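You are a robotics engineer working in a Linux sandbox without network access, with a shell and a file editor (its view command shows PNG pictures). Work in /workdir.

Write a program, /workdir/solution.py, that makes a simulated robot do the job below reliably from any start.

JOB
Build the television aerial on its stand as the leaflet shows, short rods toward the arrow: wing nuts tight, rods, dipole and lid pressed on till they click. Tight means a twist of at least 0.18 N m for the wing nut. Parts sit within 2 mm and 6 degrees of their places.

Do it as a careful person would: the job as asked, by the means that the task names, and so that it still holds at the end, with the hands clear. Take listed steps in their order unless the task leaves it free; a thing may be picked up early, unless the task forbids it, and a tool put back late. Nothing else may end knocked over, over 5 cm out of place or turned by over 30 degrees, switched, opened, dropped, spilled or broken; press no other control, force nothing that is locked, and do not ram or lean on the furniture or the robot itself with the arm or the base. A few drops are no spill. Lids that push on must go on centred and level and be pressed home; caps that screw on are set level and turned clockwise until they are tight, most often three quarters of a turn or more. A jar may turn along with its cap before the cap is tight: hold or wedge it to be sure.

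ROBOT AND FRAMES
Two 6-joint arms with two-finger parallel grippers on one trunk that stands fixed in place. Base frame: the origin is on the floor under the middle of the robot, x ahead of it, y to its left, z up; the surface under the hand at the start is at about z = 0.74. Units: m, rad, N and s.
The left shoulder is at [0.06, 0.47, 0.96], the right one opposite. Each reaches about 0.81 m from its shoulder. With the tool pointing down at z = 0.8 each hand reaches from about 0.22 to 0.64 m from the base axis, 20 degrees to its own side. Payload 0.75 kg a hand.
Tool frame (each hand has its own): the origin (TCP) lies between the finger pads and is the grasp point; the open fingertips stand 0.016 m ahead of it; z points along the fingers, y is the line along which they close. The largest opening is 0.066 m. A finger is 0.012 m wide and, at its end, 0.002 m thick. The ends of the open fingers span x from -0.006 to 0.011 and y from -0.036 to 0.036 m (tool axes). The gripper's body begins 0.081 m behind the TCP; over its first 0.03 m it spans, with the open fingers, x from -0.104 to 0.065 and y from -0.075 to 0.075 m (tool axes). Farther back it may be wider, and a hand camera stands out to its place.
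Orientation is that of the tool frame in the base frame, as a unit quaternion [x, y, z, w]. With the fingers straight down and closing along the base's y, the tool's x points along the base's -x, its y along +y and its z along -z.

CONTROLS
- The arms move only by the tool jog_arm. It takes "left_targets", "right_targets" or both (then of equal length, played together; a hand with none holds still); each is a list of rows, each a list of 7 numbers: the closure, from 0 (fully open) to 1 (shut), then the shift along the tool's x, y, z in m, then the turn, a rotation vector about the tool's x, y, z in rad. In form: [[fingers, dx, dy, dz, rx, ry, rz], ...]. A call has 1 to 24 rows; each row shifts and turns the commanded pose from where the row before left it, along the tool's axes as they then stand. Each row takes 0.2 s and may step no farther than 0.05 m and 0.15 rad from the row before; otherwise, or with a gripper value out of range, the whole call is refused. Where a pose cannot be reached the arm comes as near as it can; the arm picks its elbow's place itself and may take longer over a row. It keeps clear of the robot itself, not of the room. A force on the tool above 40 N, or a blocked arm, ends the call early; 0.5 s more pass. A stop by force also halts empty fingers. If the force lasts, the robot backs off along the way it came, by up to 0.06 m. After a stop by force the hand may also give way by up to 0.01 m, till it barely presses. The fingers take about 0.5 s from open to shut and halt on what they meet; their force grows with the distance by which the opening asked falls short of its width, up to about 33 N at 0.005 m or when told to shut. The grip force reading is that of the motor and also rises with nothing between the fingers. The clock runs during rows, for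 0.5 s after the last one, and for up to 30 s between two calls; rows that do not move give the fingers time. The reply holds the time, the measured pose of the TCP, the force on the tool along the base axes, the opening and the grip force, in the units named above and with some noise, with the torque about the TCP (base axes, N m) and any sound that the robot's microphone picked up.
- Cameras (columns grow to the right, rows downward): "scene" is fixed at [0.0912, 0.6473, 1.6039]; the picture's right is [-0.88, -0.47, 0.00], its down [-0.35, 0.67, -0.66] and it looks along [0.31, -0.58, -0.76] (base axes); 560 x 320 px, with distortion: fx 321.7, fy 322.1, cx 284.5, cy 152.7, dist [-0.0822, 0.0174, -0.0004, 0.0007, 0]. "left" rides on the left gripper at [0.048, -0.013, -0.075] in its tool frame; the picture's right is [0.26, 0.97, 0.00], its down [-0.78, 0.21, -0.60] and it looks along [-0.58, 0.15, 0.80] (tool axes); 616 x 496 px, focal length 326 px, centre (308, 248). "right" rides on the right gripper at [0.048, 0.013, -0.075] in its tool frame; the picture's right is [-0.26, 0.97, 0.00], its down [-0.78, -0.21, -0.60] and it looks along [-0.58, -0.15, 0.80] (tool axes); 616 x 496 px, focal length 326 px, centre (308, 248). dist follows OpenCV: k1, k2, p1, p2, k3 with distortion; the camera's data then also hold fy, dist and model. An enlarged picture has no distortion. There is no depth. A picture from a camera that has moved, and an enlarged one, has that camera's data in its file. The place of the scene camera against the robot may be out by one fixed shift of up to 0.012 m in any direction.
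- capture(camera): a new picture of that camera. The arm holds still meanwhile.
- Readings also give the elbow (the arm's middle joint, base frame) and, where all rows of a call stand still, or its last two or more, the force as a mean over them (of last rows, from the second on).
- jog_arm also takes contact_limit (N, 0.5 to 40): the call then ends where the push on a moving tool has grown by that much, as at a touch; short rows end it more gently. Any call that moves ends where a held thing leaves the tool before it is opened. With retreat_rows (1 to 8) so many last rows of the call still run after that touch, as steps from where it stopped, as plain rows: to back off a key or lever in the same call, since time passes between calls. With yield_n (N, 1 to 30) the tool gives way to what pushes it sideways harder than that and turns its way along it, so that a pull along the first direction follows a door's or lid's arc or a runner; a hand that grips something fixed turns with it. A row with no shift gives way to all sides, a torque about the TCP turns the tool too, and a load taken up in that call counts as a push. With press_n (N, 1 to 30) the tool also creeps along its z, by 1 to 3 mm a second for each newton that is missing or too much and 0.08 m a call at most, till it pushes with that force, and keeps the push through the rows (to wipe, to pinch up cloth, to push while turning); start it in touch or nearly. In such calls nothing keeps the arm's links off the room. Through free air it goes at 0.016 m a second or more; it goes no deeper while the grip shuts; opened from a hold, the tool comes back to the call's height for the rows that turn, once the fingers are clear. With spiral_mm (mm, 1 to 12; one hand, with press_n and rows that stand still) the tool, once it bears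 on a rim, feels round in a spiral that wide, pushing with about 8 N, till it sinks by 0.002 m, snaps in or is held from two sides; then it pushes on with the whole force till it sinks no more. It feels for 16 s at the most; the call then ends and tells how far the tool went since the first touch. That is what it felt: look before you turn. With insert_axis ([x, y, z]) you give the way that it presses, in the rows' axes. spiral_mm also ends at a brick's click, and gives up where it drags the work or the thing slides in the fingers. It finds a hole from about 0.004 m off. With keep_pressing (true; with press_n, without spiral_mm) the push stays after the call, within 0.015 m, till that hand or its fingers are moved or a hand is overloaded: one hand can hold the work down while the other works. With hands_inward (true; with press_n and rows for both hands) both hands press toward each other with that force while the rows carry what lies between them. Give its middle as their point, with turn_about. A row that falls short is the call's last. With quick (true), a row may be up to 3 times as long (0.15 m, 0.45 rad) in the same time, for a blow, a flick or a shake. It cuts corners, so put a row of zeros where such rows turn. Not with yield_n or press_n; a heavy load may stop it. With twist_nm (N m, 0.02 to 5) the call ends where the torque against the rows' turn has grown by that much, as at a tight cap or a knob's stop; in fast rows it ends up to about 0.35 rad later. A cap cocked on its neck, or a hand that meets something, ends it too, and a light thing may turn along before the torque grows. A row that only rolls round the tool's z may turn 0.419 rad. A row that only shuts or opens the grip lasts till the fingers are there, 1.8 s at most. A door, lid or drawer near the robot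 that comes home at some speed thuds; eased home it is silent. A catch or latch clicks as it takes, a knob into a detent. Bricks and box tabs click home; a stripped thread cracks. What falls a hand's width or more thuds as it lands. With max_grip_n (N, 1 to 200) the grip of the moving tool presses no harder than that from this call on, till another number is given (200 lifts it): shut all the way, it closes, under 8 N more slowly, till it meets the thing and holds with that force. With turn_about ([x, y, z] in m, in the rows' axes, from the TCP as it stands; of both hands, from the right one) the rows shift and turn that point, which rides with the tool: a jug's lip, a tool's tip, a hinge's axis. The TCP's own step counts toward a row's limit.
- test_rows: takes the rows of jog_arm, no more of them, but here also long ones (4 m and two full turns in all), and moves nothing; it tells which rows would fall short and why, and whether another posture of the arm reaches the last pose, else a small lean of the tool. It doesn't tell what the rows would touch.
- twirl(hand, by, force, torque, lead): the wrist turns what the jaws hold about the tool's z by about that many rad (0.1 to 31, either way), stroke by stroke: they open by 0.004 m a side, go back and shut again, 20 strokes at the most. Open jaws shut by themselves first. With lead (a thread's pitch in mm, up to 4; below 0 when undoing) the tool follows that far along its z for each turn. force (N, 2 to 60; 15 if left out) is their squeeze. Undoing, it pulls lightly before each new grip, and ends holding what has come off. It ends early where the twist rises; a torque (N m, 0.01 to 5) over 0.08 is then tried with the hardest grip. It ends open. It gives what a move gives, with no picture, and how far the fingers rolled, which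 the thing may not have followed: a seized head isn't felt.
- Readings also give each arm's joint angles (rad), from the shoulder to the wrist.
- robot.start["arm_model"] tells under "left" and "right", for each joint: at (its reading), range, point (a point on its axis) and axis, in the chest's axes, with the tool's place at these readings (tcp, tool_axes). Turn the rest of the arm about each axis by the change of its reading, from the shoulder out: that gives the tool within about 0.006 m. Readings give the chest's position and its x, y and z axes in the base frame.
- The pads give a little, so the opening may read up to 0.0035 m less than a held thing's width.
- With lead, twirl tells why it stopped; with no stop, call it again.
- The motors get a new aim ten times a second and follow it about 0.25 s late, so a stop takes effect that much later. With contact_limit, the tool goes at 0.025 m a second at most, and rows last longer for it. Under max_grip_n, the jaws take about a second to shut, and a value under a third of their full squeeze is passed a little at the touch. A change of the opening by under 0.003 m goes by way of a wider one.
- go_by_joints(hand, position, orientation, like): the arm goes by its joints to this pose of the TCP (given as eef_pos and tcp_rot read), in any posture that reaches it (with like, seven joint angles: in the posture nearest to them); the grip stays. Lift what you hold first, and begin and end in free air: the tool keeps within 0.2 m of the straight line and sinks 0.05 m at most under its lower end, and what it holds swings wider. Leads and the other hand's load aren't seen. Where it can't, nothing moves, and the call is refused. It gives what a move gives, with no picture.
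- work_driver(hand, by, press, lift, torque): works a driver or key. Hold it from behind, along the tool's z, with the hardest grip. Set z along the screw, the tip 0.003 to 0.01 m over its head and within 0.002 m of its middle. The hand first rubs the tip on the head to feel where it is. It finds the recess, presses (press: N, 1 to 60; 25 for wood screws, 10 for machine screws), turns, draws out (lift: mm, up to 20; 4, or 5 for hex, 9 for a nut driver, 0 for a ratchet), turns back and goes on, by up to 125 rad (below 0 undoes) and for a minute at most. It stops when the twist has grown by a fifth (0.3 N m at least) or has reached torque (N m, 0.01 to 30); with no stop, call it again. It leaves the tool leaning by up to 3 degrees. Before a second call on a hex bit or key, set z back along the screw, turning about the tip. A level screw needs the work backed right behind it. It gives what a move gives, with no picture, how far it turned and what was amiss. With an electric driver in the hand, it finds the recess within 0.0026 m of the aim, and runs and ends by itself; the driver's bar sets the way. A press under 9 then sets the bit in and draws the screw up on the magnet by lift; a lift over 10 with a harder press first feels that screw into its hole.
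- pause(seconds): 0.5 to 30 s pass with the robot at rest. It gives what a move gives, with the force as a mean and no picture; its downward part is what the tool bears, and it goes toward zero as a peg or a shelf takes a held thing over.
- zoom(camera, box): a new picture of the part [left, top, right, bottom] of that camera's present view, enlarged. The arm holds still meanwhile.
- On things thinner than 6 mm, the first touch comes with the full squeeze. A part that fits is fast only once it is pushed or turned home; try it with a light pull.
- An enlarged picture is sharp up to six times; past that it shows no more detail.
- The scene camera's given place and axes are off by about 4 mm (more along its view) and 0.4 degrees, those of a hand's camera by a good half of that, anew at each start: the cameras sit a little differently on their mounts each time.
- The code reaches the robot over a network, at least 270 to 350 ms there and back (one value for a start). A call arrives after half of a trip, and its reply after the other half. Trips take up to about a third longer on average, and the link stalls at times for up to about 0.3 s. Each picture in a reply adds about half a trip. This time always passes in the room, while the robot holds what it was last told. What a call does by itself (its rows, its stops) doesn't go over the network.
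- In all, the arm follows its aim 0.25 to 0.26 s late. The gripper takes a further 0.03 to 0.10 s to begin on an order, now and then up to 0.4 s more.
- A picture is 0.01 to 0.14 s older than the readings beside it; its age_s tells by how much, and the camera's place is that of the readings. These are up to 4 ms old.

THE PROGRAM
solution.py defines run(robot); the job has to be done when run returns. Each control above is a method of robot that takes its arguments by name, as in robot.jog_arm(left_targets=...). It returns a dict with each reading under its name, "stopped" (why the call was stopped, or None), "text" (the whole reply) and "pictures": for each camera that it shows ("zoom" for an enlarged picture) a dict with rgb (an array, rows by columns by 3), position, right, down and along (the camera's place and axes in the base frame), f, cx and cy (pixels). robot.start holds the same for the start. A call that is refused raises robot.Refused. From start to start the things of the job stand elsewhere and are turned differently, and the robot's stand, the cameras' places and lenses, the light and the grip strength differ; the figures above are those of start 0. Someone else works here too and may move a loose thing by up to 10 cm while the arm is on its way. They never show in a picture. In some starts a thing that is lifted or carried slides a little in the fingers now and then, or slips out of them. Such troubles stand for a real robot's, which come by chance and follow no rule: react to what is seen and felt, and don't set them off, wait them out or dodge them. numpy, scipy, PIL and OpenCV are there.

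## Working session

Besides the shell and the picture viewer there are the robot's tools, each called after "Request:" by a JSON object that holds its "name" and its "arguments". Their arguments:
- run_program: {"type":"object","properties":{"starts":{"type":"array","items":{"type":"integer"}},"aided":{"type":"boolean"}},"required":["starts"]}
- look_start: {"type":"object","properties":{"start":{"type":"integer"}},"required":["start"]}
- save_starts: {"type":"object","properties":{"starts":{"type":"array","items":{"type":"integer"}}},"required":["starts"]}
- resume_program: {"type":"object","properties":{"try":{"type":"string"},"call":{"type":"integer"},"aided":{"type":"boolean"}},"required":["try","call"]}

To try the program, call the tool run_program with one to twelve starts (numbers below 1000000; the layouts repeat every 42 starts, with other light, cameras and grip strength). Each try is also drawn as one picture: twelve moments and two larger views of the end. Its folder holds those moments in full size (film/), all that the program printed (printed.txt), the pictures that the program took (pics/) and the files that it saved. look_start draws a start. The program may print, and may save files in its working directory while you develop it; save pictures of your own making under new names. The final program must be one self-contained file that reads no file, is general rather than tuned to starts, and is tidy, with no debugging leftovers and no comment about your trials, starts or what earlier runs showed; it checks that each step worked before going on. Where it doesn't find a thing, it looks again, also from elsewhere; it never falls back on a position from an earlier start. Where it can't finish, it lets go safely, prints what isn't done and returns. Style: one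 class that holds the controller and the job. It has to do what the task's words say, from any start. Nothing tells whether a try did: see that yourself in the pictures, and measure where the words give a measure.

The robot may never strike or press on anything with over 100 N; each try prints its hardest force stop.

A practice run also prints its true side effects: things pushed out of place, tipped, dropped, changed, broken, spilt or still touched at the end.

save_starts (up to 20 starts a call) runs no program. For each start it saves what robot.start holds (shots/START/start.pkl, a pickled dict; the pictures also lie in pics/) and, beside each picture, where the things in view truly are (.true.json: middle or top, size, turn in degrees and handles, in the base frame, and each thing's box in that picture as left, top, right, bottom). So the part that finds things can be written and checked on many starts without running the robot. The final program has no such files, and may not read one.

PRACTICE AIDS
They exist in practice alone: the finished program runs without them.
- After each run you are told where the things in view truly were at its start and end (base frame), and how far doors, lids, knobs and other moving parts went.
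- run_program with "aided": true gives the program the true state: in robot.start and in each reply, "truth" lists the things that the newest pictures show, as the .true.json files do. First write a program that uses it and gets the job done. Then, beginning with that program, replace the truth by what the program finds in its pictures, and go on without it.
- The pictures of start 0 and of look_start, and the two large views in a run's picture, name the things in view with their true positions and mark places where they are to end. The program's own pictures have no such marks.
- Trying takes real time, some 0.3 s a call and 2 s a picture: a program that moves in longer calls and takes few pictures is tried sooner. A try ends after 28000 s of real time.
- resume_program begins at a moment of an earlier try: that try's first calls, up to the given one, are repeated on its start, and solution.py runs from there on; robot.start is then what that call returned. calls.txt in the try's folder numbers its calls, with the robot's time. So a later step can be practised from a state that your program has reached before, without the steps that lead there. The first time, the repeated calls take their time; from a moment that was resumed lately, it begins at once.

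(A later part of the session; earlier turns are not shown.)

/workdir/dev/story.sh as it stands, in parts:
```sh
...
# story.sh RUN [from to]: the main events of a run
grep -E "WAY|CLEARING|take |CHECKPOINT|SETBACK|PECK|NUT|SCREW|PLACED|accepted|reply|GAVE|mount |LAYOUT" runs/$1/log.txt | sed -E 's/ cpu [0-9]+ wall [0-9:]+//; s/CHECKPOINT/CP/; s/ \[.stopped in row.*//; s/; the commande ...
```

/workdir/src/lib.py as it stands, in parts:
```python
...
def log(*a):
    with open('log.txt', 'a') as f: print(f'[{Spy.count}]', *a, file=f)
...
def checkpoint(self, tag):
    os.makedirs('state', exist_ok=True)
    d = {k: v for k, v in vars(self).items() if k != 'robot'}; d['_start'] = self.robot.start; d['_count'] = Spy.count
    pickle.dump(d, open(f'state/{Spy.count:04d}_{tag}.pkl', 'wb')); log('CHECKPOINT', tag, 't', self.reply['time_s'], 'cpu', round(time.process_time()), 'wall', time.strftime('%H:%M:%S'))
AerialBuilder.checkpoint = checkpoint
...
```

Request:
{"name": "run_program", "arguments": {"starts": [0,1,2,5,7,9,10,12,14,15,17,19], "aided": true}}

```text
start 0: the program ran to its end; ended at 2502 s after 870 calls; force stops 0; side effects: none; picture: runs/036_start0/film.png
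truly, at the start (base frame, m): aerial stand middle [0.506, -0.027, 0.803], turned -91.0 degrees; aerial boom middle [0.331, -0.027, 0.761], turned -91.0 degrees; boom clamp middle [0.596, -0.014, 0.753], turned 66.0 degrees; reflector bracket middle [0.404, 0.19, 0.793], turned -91.0 degrees; balun board middle [0.422, -0.401, 0.757], turned 11.0 degrees; wing nut middle [0.638, 0.113, 0.756], turned -73.0 degrees; wing nut middle [0.574, 0.254, 0.756], turned 33.0 degrees; wing nut middle [0.391, 0.447, 0.747], turned -179.0 degrees; folded dipole middle [0.399, -0.17, 0.761], turned -1.0 degrees; dipole lid middle [0.567, -0.281, 0.759], turned -44.0 degrees; reflector rod middle [0.497, 0.393, 0.758], turned -91.0 degrees; reflector rod middle [0.497, 0.346, 0.758], turned -91.0 degrees; reflector rod middle [0.496, 0.299, 0.758], turned -91.0 degrees; long director rod middle [0.382, -0.351, 0.758], turned -91.0 degrees; long director rod middle [0.643, -0.527, 0.751], turned -8.0 degrees; medium director rod middle [0.521, -0.531, 0.751], turned -25.0 degrees
truly, at the end (base frame, m): aerial stand middle [0.506, -0.029, 0.803], turned -90.0 degrees; aerial boom middle [0.505, -0.032, 0.846], turned -90.0 degrees; boom clamp middle [0.505, -0.019, 0.844], turned 90.0 degrees; reflector bracket middle [0.507, 0.201, 0.884], turned -90.0 degrees; balun board middle [0.422, -0.401, 0.757], turned 11.0 degrees; wing nut middle [0.676, 0.114, 0.746], turned -86.0 degrees; wing nut middle [0.506, 0.006, 0.859], turned 101.0 degrees; wing nut middle [0.368, 0.438, 0.746], turned 163.0 degrees; folded dipole middle [0.399, -0.17, 0.761], turned -1.0 degrees; dipole lid middle [0.567, -0.281, 0.759], turned -44.0 degrees; reflector rod middle [0.497, 0.393, 0.758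], turned -91.0 degrees; reflector rod middle [0.497, 0.346, 0.758], turned -91.0 degrees; reflector rod middle [0.496, 0.299, 0.758], turned -91.0 degrees; long director rod middle [0.382, -0.351, 0.758], turned -91.0 degrees; long director rod middle [0.643, -0.527, 0.751], turned -8.0 degrees; medium director rod middle [0.521, -0.531, 0.751], turned -25.0 degrees
GAVE UP nut
imit')
                                       ^^^^^^^^^^^^^^^^^^^^^^^^^^^^^^
SystemExit: time limit
 4

start 1: the program ran to its end; ended at 2505 s after 939 calls; force stops 0; side effects: uhf nut1 is still touched; picture: runs/036_start1/film.png
truly, at the start (base frame, m): aerial stand middle [0.51, 0.015, 0.803], turned -90.0 degrees; aerial boom middle [0.335, 0.013, 0.761], turned -90.0 degrees; boom clamp middle [0.49, 0.24, 0.753], turned -161.0 degrees; reflector bracket middle [0.405, 0.23, 0.793], turned -90.0 degrees; balun board middle [0.623, -0.064, 0.757], turned -87.0 degrees; wing nut middle [0.584, 0.257, 0.756], turned 63.0 degrees; wing nut middle [0.592, 0.043, 0.756], turned -69.0 degrees; wing nut middle [0.633, 0.119, 0.756], turned 167.0 degrees; folded dipole middle [0.405, -0.13, 0.761], turned 0.0 degrees; dipole lid middle [0.55, -0.252, 0.759], turned 134.0 degrees; reflector rod middle [0.44, 0.486, 0.747], turned 92.0 degrees; reflector rod middle [0.495, 0.388, 0.758], turned -90.0 degrees; reflector rod middle [0.495, 0.341, 0.758], turned -90.0 degrees; long director rod middle [0.39, -0.311, 0.758], turned -90.0 degrees; long director rod middle [0.547, -0.448, 0.751], turned -128.0 degrees; medium director rod middle [0.39, -0.358, 0.758], turned -90.0 degrees
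truly, at the end (base frame, m): aerial stand middle [0.509, 0.015, 0.803], turned -90.0 degrees; aerial boom middle [0.51, 0.012, 0.846], turned -89.0 degrees; boom clamp middle [0.509, 0.024, 0.844], turned -89.0 degrees; reflector bracket middle [0.506, 0.244, 0.884], turned -89.0 degrees; balun board middle [0.402, 0.042, 0.757], turned -60.0 degrees; folded dipole middle [0.405, -0.13, 0.761], turned 0.0 degrees; dipole lid middle [0.551, -0.382, 0.759], turned -120.0 degrees; reflector rod middle [0.44, 0.486, 0.747], turned 92.0 degrees; reflector rod middle [0.495, 0.388, 0.758], turned -90.0 degrees; reflector rod middle [0.495, 0.341, 0.758], turned -90.0 degrees; long director rod middle [0.39, -0.311, 0.758], turned -90.0 degrees; long director rod middle [0.547, -0.448, 0.751], turned -128.0 degrees; medium director rod middle [0.39, -0.358, 0.758], turned -90.0 degrees; medium director rod middle [0.631, -0.347, 0.758], turned -96.0 degrees; short director rod middle [0.668, -0.233, 0.751], turned -100.0 degrees; short director rod middle [0.385, -0.45, 0.75], turned 168.0 degrees
imit')
                                       ^^^^^^^^^^^^^^^^^^^^^^^^^^^^^^
SystemExit: time limit
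 5

start 2: the program ran to its end; ended at 2501 s after 1541 calls; force stops 0; side effects: uhf reflector0 is still touched; picture: runs/036_start2/film.png
truly, at the start (base frame, m): aerial stand middle [0.46, 0.115, 0.803], turned -90.0 degrees; aerial boom middle [0.285, 0.113, 0.761], turned -90.0 degrees; boom clamp middle [0.337, 0.207, 0.753], turned -95.0 degrees; reflector bracket middle [0.355, 0.33, 0.793], turned -90.0 degrees; balun board middle [0.585, 0.104, 0.757], turned -14.0 degrees; wing nut middle [0.542, 0.171, 0.756], turned -105.0 degrees; wing nut middle [0.588, 0.338, 0.756], turned 28.0 degrees; wing nut middle [0.416, 0.372, 0.756], turned 33.0 degrees; folded dipole middle [0.355, -0.03, 0.761], turned 0.0 degrees; dipole lid middle [0.578, -0.057, 0.759], turned -175.0 degrees; reflector rod middle [0.406, 0.58, 0.751], turned -90.0 degrees; reflector rod middle [0.466, 0.525, 0.758], turned 96.0 degrees; reflector rod middle [0.445, 0.441, 0.758], turned -90.0 degrees; long director rod middle [0.34, -0.211, 0.758], turned -90.0 degrees; long director rod middle [0.614, -0.214, 0.751], turned -3.0 degrees; medium director rod middle [0.36, -0.251, 0.758], turned -94.0 degrees
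truly, at the end (base frame, m): aerial stand middle [0.455, 0.125, 0.803], turned -87.0 degrees; aerial boom middle [0.455, 0.123, 0.846], turned -87.0 degrees; boom clamp middle [0.454, 0.134, 0.844], turned -87.0 degrees; reflector bracket middle [0.442, 0.355, 0.884], turned -87.0 degrees; wing nut middle [0.453, 0.16, 0.859], turned -57.0 degrees; wing nut middle [0.455, 0.11, 0.859], turned 32.0 degrees; wing nut middle [0.439, 0.4, 0.86], turned 113.0 degrees; folded dipole middle [0.447, 0.261, 0.852], turned 93.0 degrees; dipole lid middle [0.452, 0.269, 0.877], turned 91.0 degrees; reflector rod middle [0.437, 0.332, 0.912], turned 98.0 degrees; reflector rod middle [0.442, 0.359, 0.865], turned 93.0 degrees; reflector rod middle [0.445, 0.441, 0.758], turned -90.0 degrees; long director rod middle [0.34, -0.211, 0.758], turned -90.0 degrees; long director rod middle [0.614, -0.214, 0.751], turned -3.0 degrees; medium director rod middle [0.36, -0.251, 0.758], turned -94.0 degrees; medium director rod middle [0.516, -0.405, 0.751], turned 130.0 degrees
imit')
                                       ^^^^^^^^^^^^^^^^^^^^^^^^^^^^^^
SystemExit: time limit
 10

start 5: the program ran to its end; ended at 2501 s after 958 calls; force stops 0; side effects: uhf bracket on the floor; picture: runs/036_start5/film.png
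truly, at the start (base frame, m): aerial stand middle [0.46, 0.015, 0.803], turned -90.0 degrees; aerial boom middle [0.285, 0.013, 0.761], turned -90.0 degrees; boom clamp middle [0.542, 0.095, 0.753], turned -77.0 degrees; reflector bracket middle [0.355, 0.231, 0.793], turned -90.0 degrees; balun board middle [0.576, -0.063, 0.757], turned 146.0 degrees; wing nut middle [0.372, 0.05, 0.756], turned 38.0 degrees; wing nut middle [0.513, 0.28, 0.756], turned -81.0 degrees; wing nut middle [0.543, 0.463, 0.756], turned 4.0 degrees; folded dipole middle [0.355, -0.13, 0.761], turned 0.0 degrees; dipole lid middle [0.397, -0.505, 0.752], turned -150.0 degrees; reflector rod middle [0.445, 0.435, 0.758], turned -90.0 degrees; reflector rod middle [0.445, 0.388, 0.758], turned -90.0 degrees; reflector rod middle [0.445, 0.341, 0.758], turned -90.0 degrees; long director rod middle [0.314, -0.471, 0.751], turned 176.0 degrees; long director rod middle [0.575, -0.406, 0.758], turned -93.0 degrees; medium director rod middle [0.553, -0.268, 0.758], turned -83.0 degrees
truly, at the end (base frame, m): aerial stand middle [0.461, 0.014, 0.803], turned -90.0 degrees; aerial boom middle [0.461, 0.011, 0.846], turned -90.0 degrees; boom clamp middle [0.462, 0.025, 0.844], turned -90.0 degrees; balun board middle [0.576, -0.063, 0.757], turned 146.0 degrees; wing nut middle [0.513, 0.28, 0.756], turned -81.0 degrees; wing nut middle [0.461, 0.049, 0.859], turned 29.0 degrees; folded dipole middle [0.355, -0.13, 0.761], turned 0.0 degrees; dipole lid middle [0.397, -0.505, 0.752], turned -150.0 degrees; reflector rod middle [0.445, 0.435, 0.758], turned -90.0 degrees; reflector rod middle [0.445, 0.341, 0.758], turned -90.0 degrees; long director rod middle [0.314, -0.471, 0.751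], turned 176.0 degrees; long director rod middle [0.575, -0.406, 0.758], turned -93.0 degrees; medium director rod middle [0.553, -0.268, 0.758], turned -83.0 degrees; medium director rod middle [0.52, -0.358, 0.758], turned -90.0 degrees; short director rod middle [0.316, -0.339, 0.758], turned -77.0 degrees; short director rod middle [0.524, -0.311, 0.758], turned 90.0 degrees
imit')
                                       ^^^^^^^^^^^^^^^^^^^^^^^^^^^^^^
SystemExit: time limit
 4

start 7: the program ran to its end; ended at 2508 s after 1198 calls; force stops 0; side effects: none; picture: runs/036_start7/film.png
truly, at the start (base frame, m): aerial stand middle [0.508, 0.077, 0.803], turned -91.0 degrees; aerial boom middle [0.335, 0.063, 0.761], turned -90.0 degrees; boom clamp middle [0.399, 0.108, 0.753], turned 100.0 degrees; reflector bracket middle [0.405, 0.28, 0.793], turned -90.0 degrees; balun board middle [0.603, -0.355, 0.757], turned -145.0 degrees; wing nut middle [0.636, 0.433, 0.756], turned 171.0 degrees; wing nut middle [0.486, 0.437, 0.756], turned -81.0 degrees; wing nut middle [0.542, 0.537, 0.747], turned 175.0 degrees; folded dipole middle [0.405, -0.08, 0.761], turned 0.0 degrees; dipole lid middle [0.575, -0.184, 0.759], turned -92.0 degrees; reflector rod middle [0.495, 0.485, 0.758], turned -90.0 degrees; reflector rod middle [0.599, 0.207, 0.758], turned -175.0 degrees; reflector rod middle [0.495, 0.391, 0.758], turned -90.0 degrees; long director rod middle [0.39, -0.261, 0.758], turned -90.0 degrees; long director rod middle [0.593, -0.43, 0.751], turned 103.0 degrees; medium director rod middle [0.39, -0.308, 0.758], turned -90.0 degrees
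truly, at the end (base frame, m): aerial stand middle [0.51, 0.076, 0.803], turned -92.0 degrees; aerial boom middle [0.51, 0.073, 0.846], turned -92.0 degrees; boom clamp middle [0.511, 0.085, 0.844], turned -92.0 degrees; reflector bracket middle [0.518, 0.305, 0.884], turned -92.0 degrees; balun board middle [0.603, -0.355, 0.757], turned -145.0 degrees; wing nut middle [0.51, 0.061, 0.859], turned 16.0 degrees; wing nut middle [0.511, 0.111, 0.859], turned -61.0 degrees; wing nut middle [0.52, 0.35, 0.86], turned -14.0 degrees; folded dipole middle [0.574, 0.225, 0.81], turned 77.0 degrees; dipole lid middle [0.575, -0.184, 0.759], turned -92.0 degrees; reflector rod middle [0.519, 0.31, 0.866], turned -92.0 degrees; reflector rod middle [0.6, 0.207, 0.758], turned 180.0 degrees; reflector rod middle [0.518, 0.286, 0.9], turned -92.0 degrees; long director rod middle [0.508, 0.015, 0.85], turned -92.0 degrees; long director rod middle [0.513, 0.153, 0.85], turned 88.0 degrees; medium director rod middle [0.507, -0.04, 0.85], turned 88.0 degrees
GAVE UP dipole
GAVE UP reflector
imit')
                                       ^^^^^^^^^^^^^^^^^^^^^^^^^^^^^^
SystemExit: time limit
 13

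start 9: the program ran to its end; ended at 2501 s after 1542 calls; force stops 1, the hardest at 40 N; side effects: uhf director1 is still touched; picture: runs/036_start9/film.png
truly, at the start (base frame, m): aerial stand middle [0.46, 0.015, 0.803], turned -90.0 degrees; aerial boom middle [0.265, 0.052, 0.761], turned 90.0 degrees; boom clamp middle [0.362, 0.115, 0.753], turned -22.0 degrees; reflector bracket middle [0.355, 0.23, 0.793], turned -90.0 degrees; balun board middle [0.581, -0.148, 0.757], turned 142.0 degrees; wing nut middle [0.504, 0.307, 0.756], turned 10.0 degrees; wing nut middle [0.557, 0.15, 0.756], turned 14.0 degrees; wing nut middle [0.588, 0.103, 0.756], turned 143.0 degrees; folded dipole middle [0.355, -0.13, 0.761], turned 0.0 degrees; dipole lid middle [0.533, -0.478, 0.752], turned 53.0 degrees; reflector rod middle [0.445, 0.435, 0.758], turned -90.0 degrees; reflector rod middle [0.445, 0.388, 0.758], turned -90.0 degrees; reflector rod middle [0.445, 0.341, 0.758], turned -90.0 degrees; long director rod middle [0.34, -0.311, 0.758], turned -90.0 degrees; long director rod middle [0.51, -0.405, 0.758], turned -90.0 degrees; medium director rod middle [0.34, -0.358, 0.758], turned -90.0 degrees
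truly, at the end (base frame, m): aerial stand middle [0.463, 0.011, 0.803], turned -91.0 degrees; aerial boom middle [0.463, 0.008, 0.846], turned -89.0 degrees; boom clamp middle [0.463, 0.021, 0.844], turned 91.0 degrees; reflector bracket middle [0.46, 0.24, 0.884], turned -89.0 degrees; wing nut middle [0.463, -0.004, 0.859], turned 79.0 degrees; wing nut middle [0.463, 0.046, 0.859], turned -146.0 degrees; wing nut middle [0.459, 0.286, 0.86], turned -67.0 degrees; folded dipole middle [0.461, 0.146, 0.852], turned 91.0 degrees; dipole lid middle [0.447, 0.143, 0.877], turned 96.0 degrees; reflector rod middle [0.46, 0.245, 0.866], turned 91.0 degrees; reflector rod middle [0.46, 0.221, 0.899], turned 88.0 degrees; reflector rod middle [0.272, 0.068, 0.754], turned -4.0 degrees; long director rod middle [0.34, -0.311, 0.758], turned -90.0 degrees; long director rod middle [0.468, 0.089, 0.897], turned -106.0 degrees; medium director rod middle [0.34, -0.358, 0.758], turned -90.0 degrees; medium director rod middle [0.6, -0.375, 0.756], turned 91.0 degrees
GAVE UP reflector
imit')
                                       ^^^^^^^^^^^^^^^^^^^^^^^^^^^^^^
SystemExit: time limit
 11

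start 10: the program ran to its end; ended at 2500 s after 1105 calls; force stops 1, the hardest at 40 N; side effects: uhf nut1 on the floor; uhf reflector1 is still touched; picture: runs/036_start10/film.png
truly, at the start (base frame, m): aerial stand middle [0.51, 0.015, 0.803], turned -90.0 degrees; aerial boom middle [0.335, 0.013, 0.761], turned -90.0 degrees; boom clamp middle [0.584, 0.083, 0.753], turned -89.0 degrees; reflector bracket middle [0.405, 0.23, 0.793], turned -90.0 degrees; balun board middle [0.566, -0.299, 0.757], turned -155.0 degrees; wing nut middle [0.286, 0.152, 0.752], turned 177.0 degrees; wing nut middle [0.276, 0.06, 0.747], turned -96.0 degrees; wing nut middle [0.613, 0.187, 0.756], turned 95.0 degrees; folded dipole middle [0.405, -0.13, 0.761], turned 0.0 degrees; dipole lid middle [0.474, -0.201, 0.759], turned -176.0 degrees; reflector rod middle [0.495, 0.435, 0.758], turned -90.0 degrees; reflector rod middle [0.495, 0.388, 0.758], turned -90.0 degrees; reflector rod middle [0.495, 0.341, 0.758], turned -90.0 degrees; long director rod middle [0.39, -0.311, 0.758], turned -90.0 degrees; long director rod middle [0.474, -0.393, 0.758], turned -91.0 degrees; medium director rod middle [0.39, -0.358, 0.758], turned -90.0 degrees
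truly, at the end (base frame, m): aerial stand middle [0.511, 0.012, 0.803], turned -90.0 degrees; aerial boom middle [0.512, 0.01, 0.853], turned -88.0 degrees; boom clamp middle [0.511, 0.022, 0.85], turned -88.0 degrees; reflector bracket middle [0.503, 0.247, 0.866], turned -88.0 degrees; wing nut middle [0.541, 0.275, 0.754], turned -124.0 degrees; wing nut middle [0.519, -0.049, 0.762], turned -105.0 degrees; folded dipole middle [0.506, 0.147, 0.844], turned 93.0 degrees; dipole lid middle [0.507, 0.15, 0.865], turned 93.0 degrees; reflector rod middle [0.495, 0.435, 0.758], turned -90.0 degrees; reflector rod middle [0.517, 0.268, 0.874], turned -90.0 degrees; reflector rod middle [0.495, 0.341, 0.758], turned -90.0 degrees; long director rod middle [0.39, -0.311, 0.758], turned -90.0 degrees; long director rod middle [0.474, -0.393, 0.758], turned -91.0 degrees; medium director rod middle [0.39, -0.358, 0.758], turned -90.0 degrees; medium director rod middle [0.618, -0.143, 0.758], turned 170.0 degrees; short director rod middle [0.527, -0.472, 0.751], turned -82.0 degrees
GAVE UP nut
GAVE UP nut
GAVE UP nut
imit')
                                       ^^^^^^^^^^^^^^^^^^^^^^^^^^^^^^
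SystemExit: time limit
 6

start 12: the program ran to its end; ended at 2501 s after 1186 calls; force stops 0; side effects: uhf boom is still touched; picture: runs/036_start12/film.png
truly, at the start (base frame, m): aerial stand middle [0.443, 0.035, 0.803], turned 92.0 degrees; aerial boom middle [0.285, 0.062, 0.761], turned -90.0 degrees; boom clamp middle [0.334, 0.131, 0.753], turned 109.0 degrees; reflector bracket middle [0.355, 0.28, 0.793], turned -90.0 degrees; balun board middle [0.529, -0.147, 0.757], turned 173.0 degrees; wing nut middle [0.553, 0.101, 0.756], turned 72.0 degrees; wing nut middle [0.509, 0.345, 0.756], turned -173.0 degrees; wing nut middle [0.587, 0.143, 0.756], turned -5.0 degrees; folded dipole middle [0.355, -0.08, 0.761], turned 0.0 degrees; dipole lid middle [0.45, -0.175, 0.759], turned -90.0 degrees; reflector rod middle [0.445, 0.485, 0.758], turned -90.0 degrees; reflector rod middle [0.481, 0.523, 0.751], turned 94.0 degrees; reflector rod middle [0.536, 0.435, 0.758], turned 92.0 degrees; long director rod middle [0.34, -0.261, 0.758], turned -90.0 degrees; long director rod middle [0.51, -0.355, 0.758], turned -90.0 degrees; medium director rod middle [0.639, -0.456, 0.751], turned -89.0 degrees
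truly, at the end (base frame, m): aerial stand middle [0.444, 0.037, 0.803], turned 93.0 degrees; aerial boom middle [0.443, 0.04, 0.846], turned 93.0 degrees; boom clamp middle [0.444, 0.026, 0.844], turned 93.0 degrees; reflector bracket middle [0.455, -0.192, 0.884], turned 93.0 degrees; wing nut middle [0.446, 0.002, 0.859], turned -101.0 degrees; folded dipole middle [0.45, -0.098, 0.852], turned 93.0 degrees; dipole lid middle [0.45, -0.098, 0.872], turned 93.0 degrees; reflector rod middle [0.454, -0.173, 0.9], turned 93.0 degrees; reflector rod middle [0.453, -0.149, 0.934], turned 93.0 degrees; reflector rod middle [0.455, -0.197, 0.866], turned -87.0 degrees; long director rod middle [0.441, 0.097, 0.849], turned -88.0 degrees; long director rod middle [0.447, -0.041, 0.849], turned 93.0 degrees; medium director rod middle [0.436, 0.207, 0.849], turned -87.0 degrees; medium director rod middle [0.438, 0.152, 0.849], turned -87.0 degrees; short director rod middle [0.327, 0.016, 0.758], turned 180.0 degrees; short director rod middle [0.305, -0.419, 0.751], turned 31.0 degrees
imit')
                                       ^^^^^^^^^^^^^^^^^^^^^^^^^^^^^^
SystemExit: time limit
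 15

start 14: the program ran to its end; ended at 1129 s after 649 calls; force stops 0; side effects: none; picture: runs/036_start14/film.png
truly, at the start (base frame, m): aerial stand middle [0.51, -0.035, 0.803], turned -90.0 degrees; aerial boom middle [0.335, -0.037, 0.761], turned -90.0 degrees; boom clamp middle [0.485, 0.169, 0.753], turned -171.0 degrees; reflector bracket middle [0.405, 0.181, 0.793], turned -90.0 degrees; balun board middle [0.596, -0.048, 0.757], turned 79.0 degrees; wing nut middle [0.608, 0.176, 0.756], turned -118.0 degrees; wing nut middle [0.466, 0.239, 0.756], turned -15.0 degrees; wing nut middle [0.609, 0.112, 0.756], turned 103.0 degrees; folded dipole middle [0.405, -0.18, 0.761], turned 0.0 degrees; dipole lid middle [0.477, -0.29, 0.759], turned -61.0 degrees; reflector rod middle [0.517, 0.413, 0.758], turned 87.0 degrees; reflector rod middle [0.626, 0.338, 0.758], turned -84.0 degrees; reflector rod middle [0.495, 0.291, 0.758], turned -90.0 degrees; long director rod middle [0.39, -0.361, 0.758], turned -90.0 degrees; long director rod middle [0.633, -0.501, 0.751], turned 113.0 degrees; medium director rod middle [0.454, -0.501, 0.751], turned 79.0 degrees
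truly, at the end (base frame, m): aerial stand middle [0.51, -0.034, 0.803], turned -90.0 degrees; aerial boom middle [0.327, -0.089, 0.767], turned -90.0 degrees; boom clamp middle [0.376, 0.063, 0.753], turned 90.0 degrees; reflector bracket middle [0.405, 0.181, 0.793], turned -90.0 degrees; balun board middle [0.503, -0.432, 0.757], turned -121.0 degrees; wing nut middle [0.428, 0.36, 0.756], turned 30.0 degrees; folded dipole middle [0.405, -0.18, 0.761], turned 0.0 degrees; dipole lid middle [0.403, -0.003, 0.759], turned -60.0 degrees; reflector rod middle [0.517, 0.413, 0.758], turned 87.0 degrees; reflector rod middle [0.626, 0.338, 0.758], turned -84.0 degrees; reflector rod middle [0.495, 0.291, 0.758], turned -90.0 degrees; long director rod middle [0.39, -0.338, 0.756], turned 121.0 degrees; long director rod middle [0.633, -0.501, 0.751], turned 113.0 degrees; medium director rod middle [0.454, -0.501, 0.751], turned 79.0 degrees; medium director rod middle [0.694, -0.366, 0.751], turned 107.0 degrees; short director rod middle [0.629, -0.219, 0.758], turned 4.0 degrees
GAVE UP boom
mounted 0 t 1129.0

start 15: the program ran to its end; ended at 2029 s after 848 calls; force stops 0; side effects: uhf lid is still touched; picture: runs/036_start15/film.png
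truly, at the start (base frame, m): aerial stand middle [0.482, -0.015, 0.803], turned -99.0 degrees; aerial boom middle [0.285, -0.037, 0.761], turned -90.0 degrees; boom clamp middle [0.439, 0.275, 0.753], turned 74.0 degrees; reflector bracket middle [0.355, 0.18, 0.793], turned -90.0 degrees; balun board middle [0.598, -0.31, 0.757], turned 111.0 degrees; wing nut middle [0.362, 0.297, 0.756], turned 17.0 degrees; wing nut middle [0.595, 0.252, 0.756], turned -58.0 degrees; folded dipole middle [0.355, -0.18, 0.761], turned 0.0 degrees; dipole lid middle [0.45, -0.275, 0.759], turned -90.0 degrees; reflector rod middle [0.445, 0.385, 0.758], turned -90.0 degrees; reflector rod middle [0.445, 0.338, 0.758], turned -90.0 degrees; reflector rod middle [0.435, 0.431, 0.751], turned 94.0 degrees; long director rod middle [0.34, -0.361, 0.758], turned -90.0 degrees; long director rod middle [0.563, -0.409, 0.758], turned 89.0 degrees; medium director rod middle [0.511, -0.477, 0.758], turned -85.0 degrees; medium director rod middle [0.55, -0.582, 0.751], turned 87.0 degrees
truly, at the end (base frame, m): aerial stand middle [0.478, -0.019, 0.826], turned -104.0 degrees; aerial boom middle [0.479, -0.015, 0.868], turned -104.0 degrees; boom clamp middle [0.482, -0.005, 0.865], turned -104.0 degrees; reflector bracket middle [0.536, 0.215, 0.875], turned -104.0 degrees; balun board middle [0.512, 0.121, 0.873], turned -103.0 degrees; wing nut middle [0.488, 0.022, 0.877], turned 67.0 degrees; wing nut middle [0.477, -0.026, 0.884], turned -106.0 degrees; folded dipole middle [0.512, 0.118, 0.856], turned 77.0 degrees; dipole lid middle [0.432, -0.277, 0.879], turned -93.0 degrees; reflector rod middle [0.445, 0.385, 0.758], turned -90.0 degrees; reflector rod middle [0.445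, 0.338, 0.758], turned -90.0 degrees; reflector rod middle [0.435, 0.431, 0.751], turned 94.0 degrees; long director rod middle [0.34, -0.361, 0.758], turned -90.0 degrees; long director rod middle [0.563, -0.409, 0.758], turned 89.0 degrees; medium director rod middle [0.511, -0.477, 0.758], turned -85.0 degrees; medium director rod middle [0.55, -0.582, 0.751], turned 87.0 degrees
GAVE UP nut
GAVE UP lid
GAVE UP reflector
GAVE UP reflector
GAVE UP reflector
GAVE UP red
GAVE UP red
GAVE UP yellow
GAVE UP yellow
GAVE UP green
GAVE UP green
mounted 7 t 2029.1

start 17: the program ran to its end; ended at 2274 s after 1269 calls; force stops 0; side effects: none; picture: runs/036_start17/film.png
truly, at the start (base frame, m): aerial stand middle [0.46, 0.115, 0.803], turned -90.0 degrees; aerial boom middle [0.285, 0.113, 0.761], turned -90.0 degrees; boom clamp middle [0.355, 0.19, 0.753], turned -90.0 degrees; reflector bracket middle [0.355, 0.331, 0.793], turned -90.0 degrees; balun board middle [0.585, -0.131, 0.757], turned 125.0 degrees; wing nut middle [0.528, 0.253, 0.756], turned 99.0 degrees; wing nut middle [0.435, 0.372, 0.756], turned -168.0 degrees; wing nut middle [0.377, 0.426, 0.756], turned 121.0 degrees; folded dipole middle [0.355, -0.03, 0.761], turned 0.0 degrees; dipole lid middle [0.462, -0.099, 0.759], turned 95.0 degrees; reflector rod middle [0.445, 0.535, 0.758], turned -90.0 degrees; reflector rod middle [0.577, 0.431, 0.758], turned 94.0 degrees; reflector rod middle [0.583, 0.24, 0.758], turned 2.0 degrees; long director rod middle [0.34, -0.211, 0.758], turned -90.0 degrees; long director rod middle [0.423, -0.3, 0.758], turned 95.0 degrees; medium director rod middle [0.34, -0.258, 0.758], turned -90.0 degrees
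truly, at the end (base frame, m): aerial stand middle [0.461, 0.116, 0.803], turned -90.0 degrees; aerial boom middle [0.462, 0.113, 0.846], turned -90.0 degrees; boom clamp middle [0.462, 0.125, 0.844], turned -90.0 degrees; reflector bracket middle [0.461, 0.345, 0.884], turned -90.0 degrees; wing nut middle [0.461, 0.101, 0.859], turned -136.0 degrees; wing nut middle [0.461, 0.151, 0.859], turned -142.0 degrees; folded dipole middle [0.461, 0.25, 0.852], turned 91.0 degrees; dipole lid middle [0.461, 0.25, 0.872], turned -89.0 degrees; reflector rod middle [0.461, 0.326, 0.899], turned -90.0 degrees; reflector rod middle [0.461, 0.349, 0.866], turned -90.0 degrees; long director rod middle [0.461, 0.193, 0.85], turned 90.0 degrees; long director rod middle [0.462, 0.055, 0.85], turned -90.0 degrees; medium director rod middle [0.462, 0.0, 0.85], turned 90.0 degrees; medium director rod middle [0.462, -0.055, 0.85], turned -89.0 degrees; short director rod middle [0.462, -0.11, 0.85], turned 90.0 degrees; short director rod middle [0.462, -0.165, 0.85], turned 91.0 degrees
mounted 18 t 2274.2

start 19: the program ran to its end; ended at 2140 s after 1121 calls; force stops 0; side effects: uhf director0 is still touched; picture: runs/036_start19/film.png
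truly, at the start (base frame, m): aerial stand middle [0.51, 0.065, 0.803], turned -90.0 degrees; aerial boom middle [0.335, 0.063, 0.761], turned -90.0 degrees; boom clamp middle [0.295, 0.205, 0.749], turned -81.0 degrees; reflector bracket middle [0.405, 0.28, 0.793], turned -90.0 degrees; balun board middle [0.616, -0.217, 0.757], turned 155.0 degrees; wing nut middle [0.52, 0.282, 0.756], turned -54.0 degrees; wing nut middle [0.637, 0.32, 0.756], turned -111.0 degrees; wing nut middle [0.604, 0.166, 0.756], turned -76.0 degrees; folded dipole middle [0.402, -0.045, 0.761], turned -8.0 degrees; dipole lid middle [0.529, -0.234, 0.759], turned 84.0 degrees; reflector rod middle [0.562, 0.511, 0.758], turned -93.0 degrees; reflector rod middle [0.495, 0.438, 0.758], turned -90.0 degrees; reflector rod middle [0.495, 0.391, 0.758], turned -90.0 degrees; long director rod middle [0.39, -0.261, 0.758], turned -90.0 degrees; long director rod middle [0.659, -0.453, 0.751], turned -25.0 degrees; medium director rod middle [0.453, -0.428, 0.751], turned 100.0 degrees
truly, at the end (base frame, m): aerial stand middle [0.504, 0.081, 0.803], turned -89.0 degrees; aerial boom middle [0.504, 0.079, 0.846], turned -88.0 degrees; boom clamp middle [0.504, 0.091, 0.844], turned 91.0 degrees; reflector bracket middle [0.497, 0.311, 0.884], turned -88.0 degrees; balun board middle [0.495, 0.232, 0.875], turned 94.0 degrees; wing nut middle [0.505, 0.066, 0.859], turned 52.0 degrees; wing nut middle [0.496, 0.356, 0.86], turned -38.0 degrees; wing nut middle [0.503, 0.116, 0.859], turned -158.0 degrees; folded dipole middle [0.498, 0.237, 0.858], turned -86.0 degrees; dipole lid middle [0.351, 0.066, 0.759], turned 150.0 degrees; reflector rod middle [0.498, 0.291, 0.9], turned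 -88.0 degrees; reflector rod middle [0.497, 0.315, 0.866], turned -88.0 degrees; reflector rod middle [0.499, 0.267, 0.934], turned 91.0 degrees; long director rod middle [0.348, -0.08, 0.831], turned 75.0 degrees; long director rod middle [0.502, 0.159, 0.85], turned -89.0 degrees; medium director rod middle [0.453, -0.428, 0.751], turned 100.0 degrees
GAVE UP lid
GAVE UP red
GAVE UP yellow
GAVE UP yellow
GAVE UP green
GAVE UP green
mounted 12 t 2139.4
```

```bash
cd /workdir; tail -n +1 tmp/mem.log | awk 'NR%8==1' | cut -c1-120; for s in 0 1 2 5 7 9 10 12 14 15 17 19; do echo "== $s"; grep -E "SETBACK|GAVE|heard: (thud|pop)|CHECKPOINT (done|survey)" runs/036_start$s/log.txt | sed -E 's/ cpu [0-9]+ wall [0-9:]+//; s/CHECKPOINT done /+/; s/CHECKPOINT //; s/SETBACK RuntimeError/!/; s/ +reply jog_arm None//; s/\.[0-9]$//' | cut -c1-75 | tr '\n' ';' | cut -c1-1500; echo; done
```

```text
03:21 3583 23 load 1.36
03:37 1174 23 15 15 238 229 15 15 239 237 15 230 15 224 15 235 15 244 15 15 238 301 15 289 15 229 load 5.46
03:53 1231 23 15 15 236 232 15 15 236 237 15 234 15 241 15 231 15 244 15 15 245 249 15 261 15 229 load 4.25
04:09 1318 23 15 15 291 225 15 15 236 237 15 234 15 256 15 238 15 244 15 15 260 245 15 267 load 5.08
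04:25 2570 23 15 15 15 243 230 15 231 15 245 15 267 load 1.10
== 0
[34] survey t 114;[47] !('the fingers have missed the clamp') ;[83] !('the fingers have missed the nut 2') ;[98] !('the fingers have missed the nut 2') ;[146] +boom t 370;[177] +clamp t 415;[352] +nut 1 t 818;[365] !('the fingers have missed the nut 3') ;[377] !('there is no way to take the nut 2') ;[440] !('there is no way to take the nut 2') ;[574] !('no nut is to be found') ;[574] GAVE UP nut;[608] +bracket t 1651;[670] !('the hand was stopped on its way') ;[771] !('no nut is to be found') ;

== 1
[117] survey t 404;[214]    reply jog_arm stopped in row 24 (left hand): the held thing left t;[214] !('the hand was stopped on its way') ;[215] ['heard: thud'];[273] +boom t 823;[305] +clamp t 885;[455] +nut 2 t 1186;[563] +nut 1 t 1401;[597] +bracket t 1454;

== 2
[30] survey t 77;[85] +boom t 221;[130] +clamp t 300;[142] !('the fingers have missed the nut 3') ;[287] !('the nut 3 does not go on') ;[408] +nut 3 t 730;[480] +nut 2 t 912;[539] +bracket t 1001;[670] +nut 1 t 1262;[705] ['heard: pop'];[708] !('the dipole has not stayed on its seat') ;[717] ['heard: pop'];[738] +dipole t 1383;[840] +balun t 1509;[987] ['heard: pop'];[1005] +lid t 1782;[1201] !('the reflector 2 does not go on') ;[1243] +reflector 2 t 2107;[1399] !('the reflector 3 does not go on') ;

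== 5
[43] survey t 143;[139] +boom t 342;[183] +clamp t 407;[267] +nut 2 t 590;[283] !('the place is out of reach') ;[372] +nut 3 t 817;[510] ['heard: thud, thud, thud'];[664] !('no bracket is to be found') ;[790] !('no bracket is to be found') ;[920] !('no bracket is to be found') ;

== 7
[34] survey t 121;[121] +boom t 255;[211] +clamp t 369;[291] +nut 2 t 542;[471] +nut 1 t 830;[503] +bracket t 882;[514] !('the fingers have missed the nut 3') ;[626] +nut 3 t 1168;[673] ["left hand out of reach, approached as far as the arm can: row 1 (ro;[678] !('the dipole has not stayed on its seat') ;[689]    reply jog_arm stopped in row 7 (left hand): the held thing left th;[689] !('the hand was stopped on its way') ;[709] !('the fingers have missed the dipole') ;[786] !('there is no way to take the dipole') ;[786] GAVE UP dipole;[831] +reflector 2 t 1679;[865] +reflector 1 t 1739;[865] !('there is no way to take the reflector 3') ;[878] !('there is no way to take the reflector 3') ;[928] !('there is no way to take the reflector 3') ;[969] !('there is no way to take the reflector 3') ;[969] GAVE UP reflector;[1029] +red 1 t 2225;[1066] +red 2 t 2296;[1093] +yellow 2 t 2346;[1118] ['heard: pop'];[1123] !('the yellow 1 has not stayed on its seat') ;[1156] +yellow 1 t 2434;[1197] +green 1 t 2498;

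== 9
[43] survey t 143;[93] +boom t 222;[133] +clamp t 282;[226] +nut 1 t 471;[318] +nut 2 t 672;[366] +bracket t 767;[444] +nut 3 t 939;[476] ['heard: pop'];[481] !('the dipole has not stayed on its seat') ;[491] ['heard: pop'];[511] +dipole t 1051;[600] +balun t 1190;[824] !('the lid does not go on') ;[827] !('the hand was stopped on its way') ;[868] ['heard: pop'];[887] +lid t 1585;[915] +reflector 2 t 1642;[948] +reflector 3 t 1693;[1010] ['heard: pop'];[1145] !('the reflector 1 does not go on') ;[1168] !('the fingers have missed the reflector 1') ;[1182] !('the fingers have missed the reflector 1') ;[1358] !('the reflector 1 does not go on') ;[1360] GAVE UP reflector;

== 10
[121] survey t 458;[184] +boom t 587;[195] !('the hand was stopped on its way') ;[321] +clamp t 789;[372] !('the place is out of reach') ;[386] !('the nut 1 has not stayed on its seat') ;[414] !('there is no way to take the nut 2') ;[426] !('there is no way to take the nut 1') ;[426] GAVE UP nut;[442] !('there is no way to take the nut 1') ;[454] !('there is no way to take the nut 1') ;[480] !('there is no way to take the nut 2') ;[492] !('there is no way to take the nut 1') ;[492] GAVE UP nut;[539] +bracket t 1353;[550] ['heard: thud'];[551] !('the fingers have missed the nut 1') ;[624] !('the hand was stopped on its way') ;[654] !('the place is out of reach') ;[723] !('the boom is not where it was') ;[723] GAVE UP nut;[780] ['heard: pop'];[785] !('the dipole has not stayed on its seat') ;[822] ['heard: thud'];[826] +dipole t 1996;[904] +balun t 2134;[919] !('the lid has slipped out') ;[971] ['heard: pop'];[976] ['heard: pop'];[984] ['heard: pop'];[1022] ['heard: pop, snap'];[1033] +lid t 2369;[1048] !('the bracket is not where it was') ;

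== 12
[39] survey t 142;[82] +boom t 239;[118] +clamp t 314;[203] +nut 3 t 528;[292] +nut 1 t 733;[358] +bracket t 909;[465] +nut 2 t 1154;[517] +dipole t 1280;[548] +balun t 1341;[580] +lid t 1402;[651] ['heard: pop'];[656] !('the reflector 2 has not stayed on its seat') ;[667] ['heard: pop'];[684] +reflector 2 t 1616;[735] +reflector 1 t 1723;[782] +reflector 3 t 1826;[974] !('the red 1 does not go on') ;[1016] +red 1 t 2162;[1069] +red 2 t 2278;[1137] +yellow 1 t 2398;

== 14
[34] survey t 118;[258] !('the boom does not go on') ;[401] !('the boom does not go on') ;[538] !('the boom does not go on') ;[638] !('the place is out of reach') ;[638] GAVE UP boom;

== 15
[47] survey t 161;[98] +boom t 255;[157] +clamp t 347;[285] +nut 3 t 603;[372] +nut 2 t 797;[411] +bracket t 878;[473] !('the boom is not where it was') ;[490] !('the nut 1 has not stayed on its seat') ;[579] !('the hand was stopped on its way') ;[661] !('the place is out of reach') ;[661] GAVE UP nut;[699] +dipole t 1725;[714] !('the fingers have missed the balun') ;[765] !('the balun has not stayed on its seat') ;[772] !('the place is out of reach') ;[805] +balun t 1935;[816] !('no free way for the hand') ;[818] !('no free way for the hand') ;[820] !('no free way for the hand') ;[823] !('the hand was stopped on its way') ;[825] GAVE UP lid;[826] !('the hand was stopped on its way') ;[829] !('the hand was stopped on its way') ;[830] SETBACK StopIteration() Traceback (most recent call last):;[831] SETBACK StopIteration() Traceback (most recent call last):;[832] SETBACK StopIteration() Traceback (most recent call last):;[834] SETBACK StopIteration() Traceback (most recent call last):;[835] GAVE UP reflector;[835] SETBACK StopIteration() Traceback (most recent call last):;[836] SETBACK StopIteration() Traceback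 (most recent call last):;[837] SETBACK StopIteration() Traceback (most recent call last):;[838] SETBACK StopIteration() Traceback (most recent call last):;[839] SETBACK StopIteration() Traceback (most recent call last):;[840] SETBACK StopIteration() Traceback (most recent call last):;[841] GAVE UP reflector;[841] SETBACK StopIteration() Traceback (most recent call last):

== 17
[34] survey t 118;[105] +boom t 290;[194] +clamp t 400;[334] +nut 2 t 639;[416] +nut 3 t 818;[450] +bracket t 873;[547] +nut 1 t 1093;[598] +dipole t 1188;[646] +balun t 1283;[697] +lid t 1383;[729] +reflector 3 t 1438;[805] +reflector 1 t 1539;[849] ['heard: pop'];[981] !('the reflector 2 does not go on') ;[1002] !('the fingers have missed the reflector 2') ;[1019] !('the fingers have missed the reflector 2') ;[1052] +reflector 2 t 1901;[1100] +red 2 t 2000;[1132] +red 1 t 2057;[1165] +yellow 2 t 2110;[1200] +yellow 1 t 2161;[1231] +green 2 t 2207;[1267] +green 1 t 2265;

== 19
[39] survey t 133;[143] +boom t 350;[180] +clamp t 407;[271] +nut 1 t 594;[353] +nut 2 t 778;[387] +bracket t 830;[467] +nut 3 t 1001;[511] +dipole t 1074;[561] +balun t 1173;[603] ['heard: pop'];[620] ['heard: pop'];[623] !('the lid has not stayed on its seat') ;[724] ['heard: pop'];[813] !('the lid does not go on') ;[839] !('the dipole is not where it was') ;[853] !('the dipole is not where it was') ;[853] GAVE UP lid;[900] +reflector 2 t 1753;[952] +reflector 3 t 1825;[984] +reflector 1 t 1885;[1040] +red 2 t 2000;[1107] !('the place is out of reach') ;[1113] !('the red 1 is not to be seen in the fingers') ;[1115] !('the red 1 is not to be seen in the fingers') ;[1117] !('the red 1 is not to be seen in the fingers') ;[1117] GAVE UP red;[1119] !('the red 1 is not to be seen in the fingers') ;[1121] !('the red 1 is not to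 be seen in the fingers') ;[1121] SETBACK StopIteration() Traceback (most recent call last):;[1121] SETBACK StopIteration() Traceback (most recent call last):;[1121] SETBACK StopIteration() Traceback (most recent call last):;[1121] SETBACK StopIteration() Traceback (most recent call last):;[1121] GAVE UP yellow;[1121] SETBACK StopIteration() Traceback (most recent call last):;[1121] SETBACK StopIteration() Traceback (most recent call last):;[1121] SETBACK StopIteration() Traceback (most recent call last):;[1121] SETBACK StopIteration() Traceback (most recent call last):;[1121] SETBACK StopIteration() Traceback (most recent call last):;[1121] SETBACK StopIter
```

```bash
cd /workdir; cat > dev/seg.sh <<'EOF'
#!/bin/bash
# seg.sh RUN from to [egrep -v pattern]: log lines between two calls
awk -v a=$2 -v b=$3 '{n=substr($1,2)+0; if($1 ~ /^\[/) cur=n; if(cur>=a && cur<=b) print}' /workdir/runs/$1/log.txt | grep -vE "${4:-fit |wide |settle}" | sed -E "s/ cpu [0-9]+ wall [0-9:]+//; s/ \[.stopped in row.*//; s/; the commanded pose is now the measured one//; s/ +/ /g; s/'(name|centre|yaw|tilt)': //g; s/\[ /[/g; s/ \]/]/g" | cut -c1-${W:-170}
EOF
bash dev/seg.sh 036_start2 690 738; sed -n 703,708p runs/036_start2/trace.txt | cut -c1-220
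```

```text
[693] lower [0.7 0.3 10.1 -0.5 0.3 0.2] F [-1.9, 1.6, 0.3] M [0.07, 0.12, -0.03] w 0.053 32.9 lag [5. -17. 18. -9. -10. -8.] tool [442.8 254.7 876.3]
[694] lower [0.4 0.6 7.5 -0.3 0.3 -0.1] F [-2.3, 2.6, 0.8] M [0.07, 0.08, 0.0] w 0.053 33.1 lag [5. -19. 19. -9. -8. -6.] tool [442.6 254.4 873.8]
[695] lower [-0. 0.1 5.6 -0.3 0.2 0.2] F [-5.4, 3.4, 1.2] M [-0.03, 0.0, -0.01] w 0.053 33.1 lag [5. -19. 15. -7. -1. -8.] tool [443.2 254. 871.9]
[696] lower [-1.3 -0.5 3.8 -0.3 0.3 -0.1] F [-3.3, 1.0, 2.5] M [0.11, 0.14, 0.01] w 0.053 32.9 lag [6. -21. 13. -5. -3. -4.] tool [443.8 252.7 870.]
[697] lower [-1.9 -0.2 1.1 -0.2 0.2 -0.2] F [0.2, -1.7, 2.5] M [0.03, 0.13, 0.04] w 0.053 32.7 lag [8. -22. 14. -2. -12. -11.] tool [443.6 252.1 867.3]
[698] lower [-1.8 -0.3 0.7 -0.4 0.1 0.1] F [-0.1, -2.7, 5.4] M [-0.03, 0.12, 0.05] w 0.053 32.6 lag [9. -28. 14. 3. -15. -11.] tool [443.7 252.1 866.9]
[699] reply jog_arm None ['heard: snap']
[699] lower [-2.3 -0. -0.3 -0.4 -0.1 0.] F [-4.6, -2.4, 7.8] M [-0.24, 0.0, -0.06] w 0.053 33.0 lag [12. -33. 14. 6. -17. -10.] tool [443.4 251.5 865.9]
[700] push F [-5.2, -1.6, 10.8] M [-0.22, -0.18, -0.08] w 0.053 32.9 lag [13. -36. 11. 4. -17. -10.] tool [443.5 251.5 865.9]
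[701] push F [0.4, -5.2, 12.4] M [-0.07, -0.11, -0.04] w 0.053 33.4 lag [15. -38. 5. -1. -13. -5.] tool [443.5 251.5 865.7]
[701] PECK dipole [0. 0.] [-2.1 -0.2 -0.5 -0.5 -0.5 -0.] True None
[702] TRUTH {'folded dipole', [0.444, 0.257, 0.852], 94.0, 0, 'foot_top_z': [0.838, 0.866]}
[705] reply jog_arm None ['heard: pop']
[705] CHECKPOINT set dipole t 1333.0
[707] PLACED dipole True [-0.6 0.1 -0.4 0.5 0.2 0.5] False
[708] TRUTH {'folded dipole', [0.444, 0.257, 0.852], 93.0, 0, 'foot_top_z': [0.838, 0.866]}
[708] SETBACK RuntimeError('the dipole has not stayed on its seat') 
[708] WAY dipole left 0.7 direct (0, 0)
[708] travel left 1 spare 0.0 0 [16. 30.]
[710] take dipole left change [0.3 -0.1 -0.1 -0. -0.6 0.] opening 0.066 lean 9
[715] grasp error [-0.1 0.8 -1.1 -0.2 -0.4 -0.]
[716] reply jog_arm None ['heard: snap']
[716] gripped F [1.2, -0.8, 10.3] M [0.14, 0.36, 0.08] w 0.053 32.9 lag [7. -14. 2. -6. -3. -4.] tool [443.5 252.4 869.8]
[717] reply jog_arm None ['heard: pop']
[717] mount dipole left cost 0.0 ['boom']
[717] vantages [(0.53, [2.0, -30.0, 0.0]), (0.56, [32.0, -28.0, 0.0]), (0.67, [2.0, -30.0, 25.0]), (0.69, [32.0, -28.0, 25.0])] plain 1.25
[717] travel left 3 spare 0.0 0 [-1. 25.]
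[719] doubt [0.3 0.3 0.4 0.5 0.4 0.2]
[719] travel left 3 spare 0.0 0 [26. 20.]
[722] doubt [0.3 0.2 0.4 0.4 0.3 0.2] lean 8 room 0.0030573849865187333 in hand [-1.7 -0.5 -0.1 -1.2 0. -0.5]
[722] CHECKPOINT hover dipole t 1365.2
[725] lower [2.1 0.3 12.4 0.7 -0.3 -0.] F [-1.1, 1.4, 1.3] M [0.07, 0.16, 0.03] w 0.053 32.9 lag [6. -19. 14. -11. -4. -6.] tool [443.2 256.7 882.4]
[726] lower [-0.4 0.1 8.1 0.8 0.2 0.1] F [-1.0, 1.0, 2.0] M [0.11, 0.12, 0.02] w 0.053 32.6 lag [5. -19. 13. -11. -4. -7.] tool [443.7 254.5 878.1]
[727] lower [-0.8 -0.4 5.5 0.8 0.2 -0.] F [-1.8, 0.4, 1.6] M [0.13, 0.12, 0.0] w 0.053 33.2 lag [5. -21. 14. -6. -8. -9.] tool [444.1 254.1 875.5]
[728] lower [-1.2 0.2 4. 0.9 0.1 -0.1] F [-2.4, 0.0, 3.7] M [0.05, 0.16, 0.0] w 0.053 33.0 lag [8. -25. 14. -5. -8. -12.] tool [443.7 253.6 874.1]
[729] lower [-1.8 0.3 1. 1. -0. 0.2] F [-3.4, -0.2, 2.4] M [0.0, 0.09, 0.04] w 0.053 32.7 lag [9. -25. 14. 0. -10. -9.] tool [443.6 252.9 871.]
[730] reply jog_arm None ['heard: snap']
[730] lower [-2.2 0.3 -0.4 1. -0.3 0.2] F [-5.1, -0.7, 4.4] M [-0.01, -0.32, 0.07] w 0.053 33.0 lag [12. -27. 11. 5. -8. -6.] tool [443.6 252.4 869.6]
[731] push F [-1.9, -4.3, 13.0] M [0.06, 0.07, 0.13] w 0.053 32.8 lag [13. -29. 8. 1. -8. -5.] tool [443.7 252.4 869.2]
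[731] PECK dipole [0. 0.] [-2.2 0.2 -0.7 0.9 -0.5 0.1] True None
[732] TRUTH {'folded dipole', [0.444, 0.257, 0.852], 94.0, 0, 'foot_top_z': [0.838, 0.866]}
[735] CHECKPOINT set dipole t 1382.1
[737] PLACED dipole True [-0.5 0.1 -0.3 0.5 0. 0.7] True
[738] TRUTH {'folded dipole', [0.444, 0.257, 0.852], 94.0, 0, 'foot_top_z': [0.838, 0.866]}
[738] CHECKPOINT done dipole t 1383.2
[738] WAY balun left 2.5 direct (0, 0)
[738] travel left 20 spare 0.0 2 [21. 17.]
703 jog_arm {'left_targets': 1} 1330.1 [0.444, 0.2539, 0.8577] [0.574, 0.489, 0.0, 1.576, -0.147, 1.171, -0.932] [1.1, -1.4, 1.8] [0.06, 0.04, -0.07] 0.066
704 jog_arm {'left_targets': 2} 1331.3 [0.4431, 0.2531, 0.8574] [0.578, 0.482, 0.0, 1.587, -0.154, 1.157, -0.935] [6.4, -4.3, -1.8] [0.05, 0.11, 0.12] 0.066
705 jog_arm {'left_targets': 4} 1333.0 [0.4445, 0.2476, 0.8978] [0.586, 0.436, 0.0, 1.515, -0.147, 1.274, -0.944] [0.9, -0.1, -4.0] [-0.09, -0.15, 0.02] 0.066
706 jog_arm {'left_targets': 1} 1334.0 [0.4446, 0.2475, 0.8985] [0.586, 0.436, 0.0, 1.513, -0.147, 1.276, -0.946] [0.8, 0.0, -3.2] [-0.06, -0.11, 0.01] 0.066
707 capture {'camera': 'left'} None None None None None None
708 capture {'camera': 'scene'} None
```

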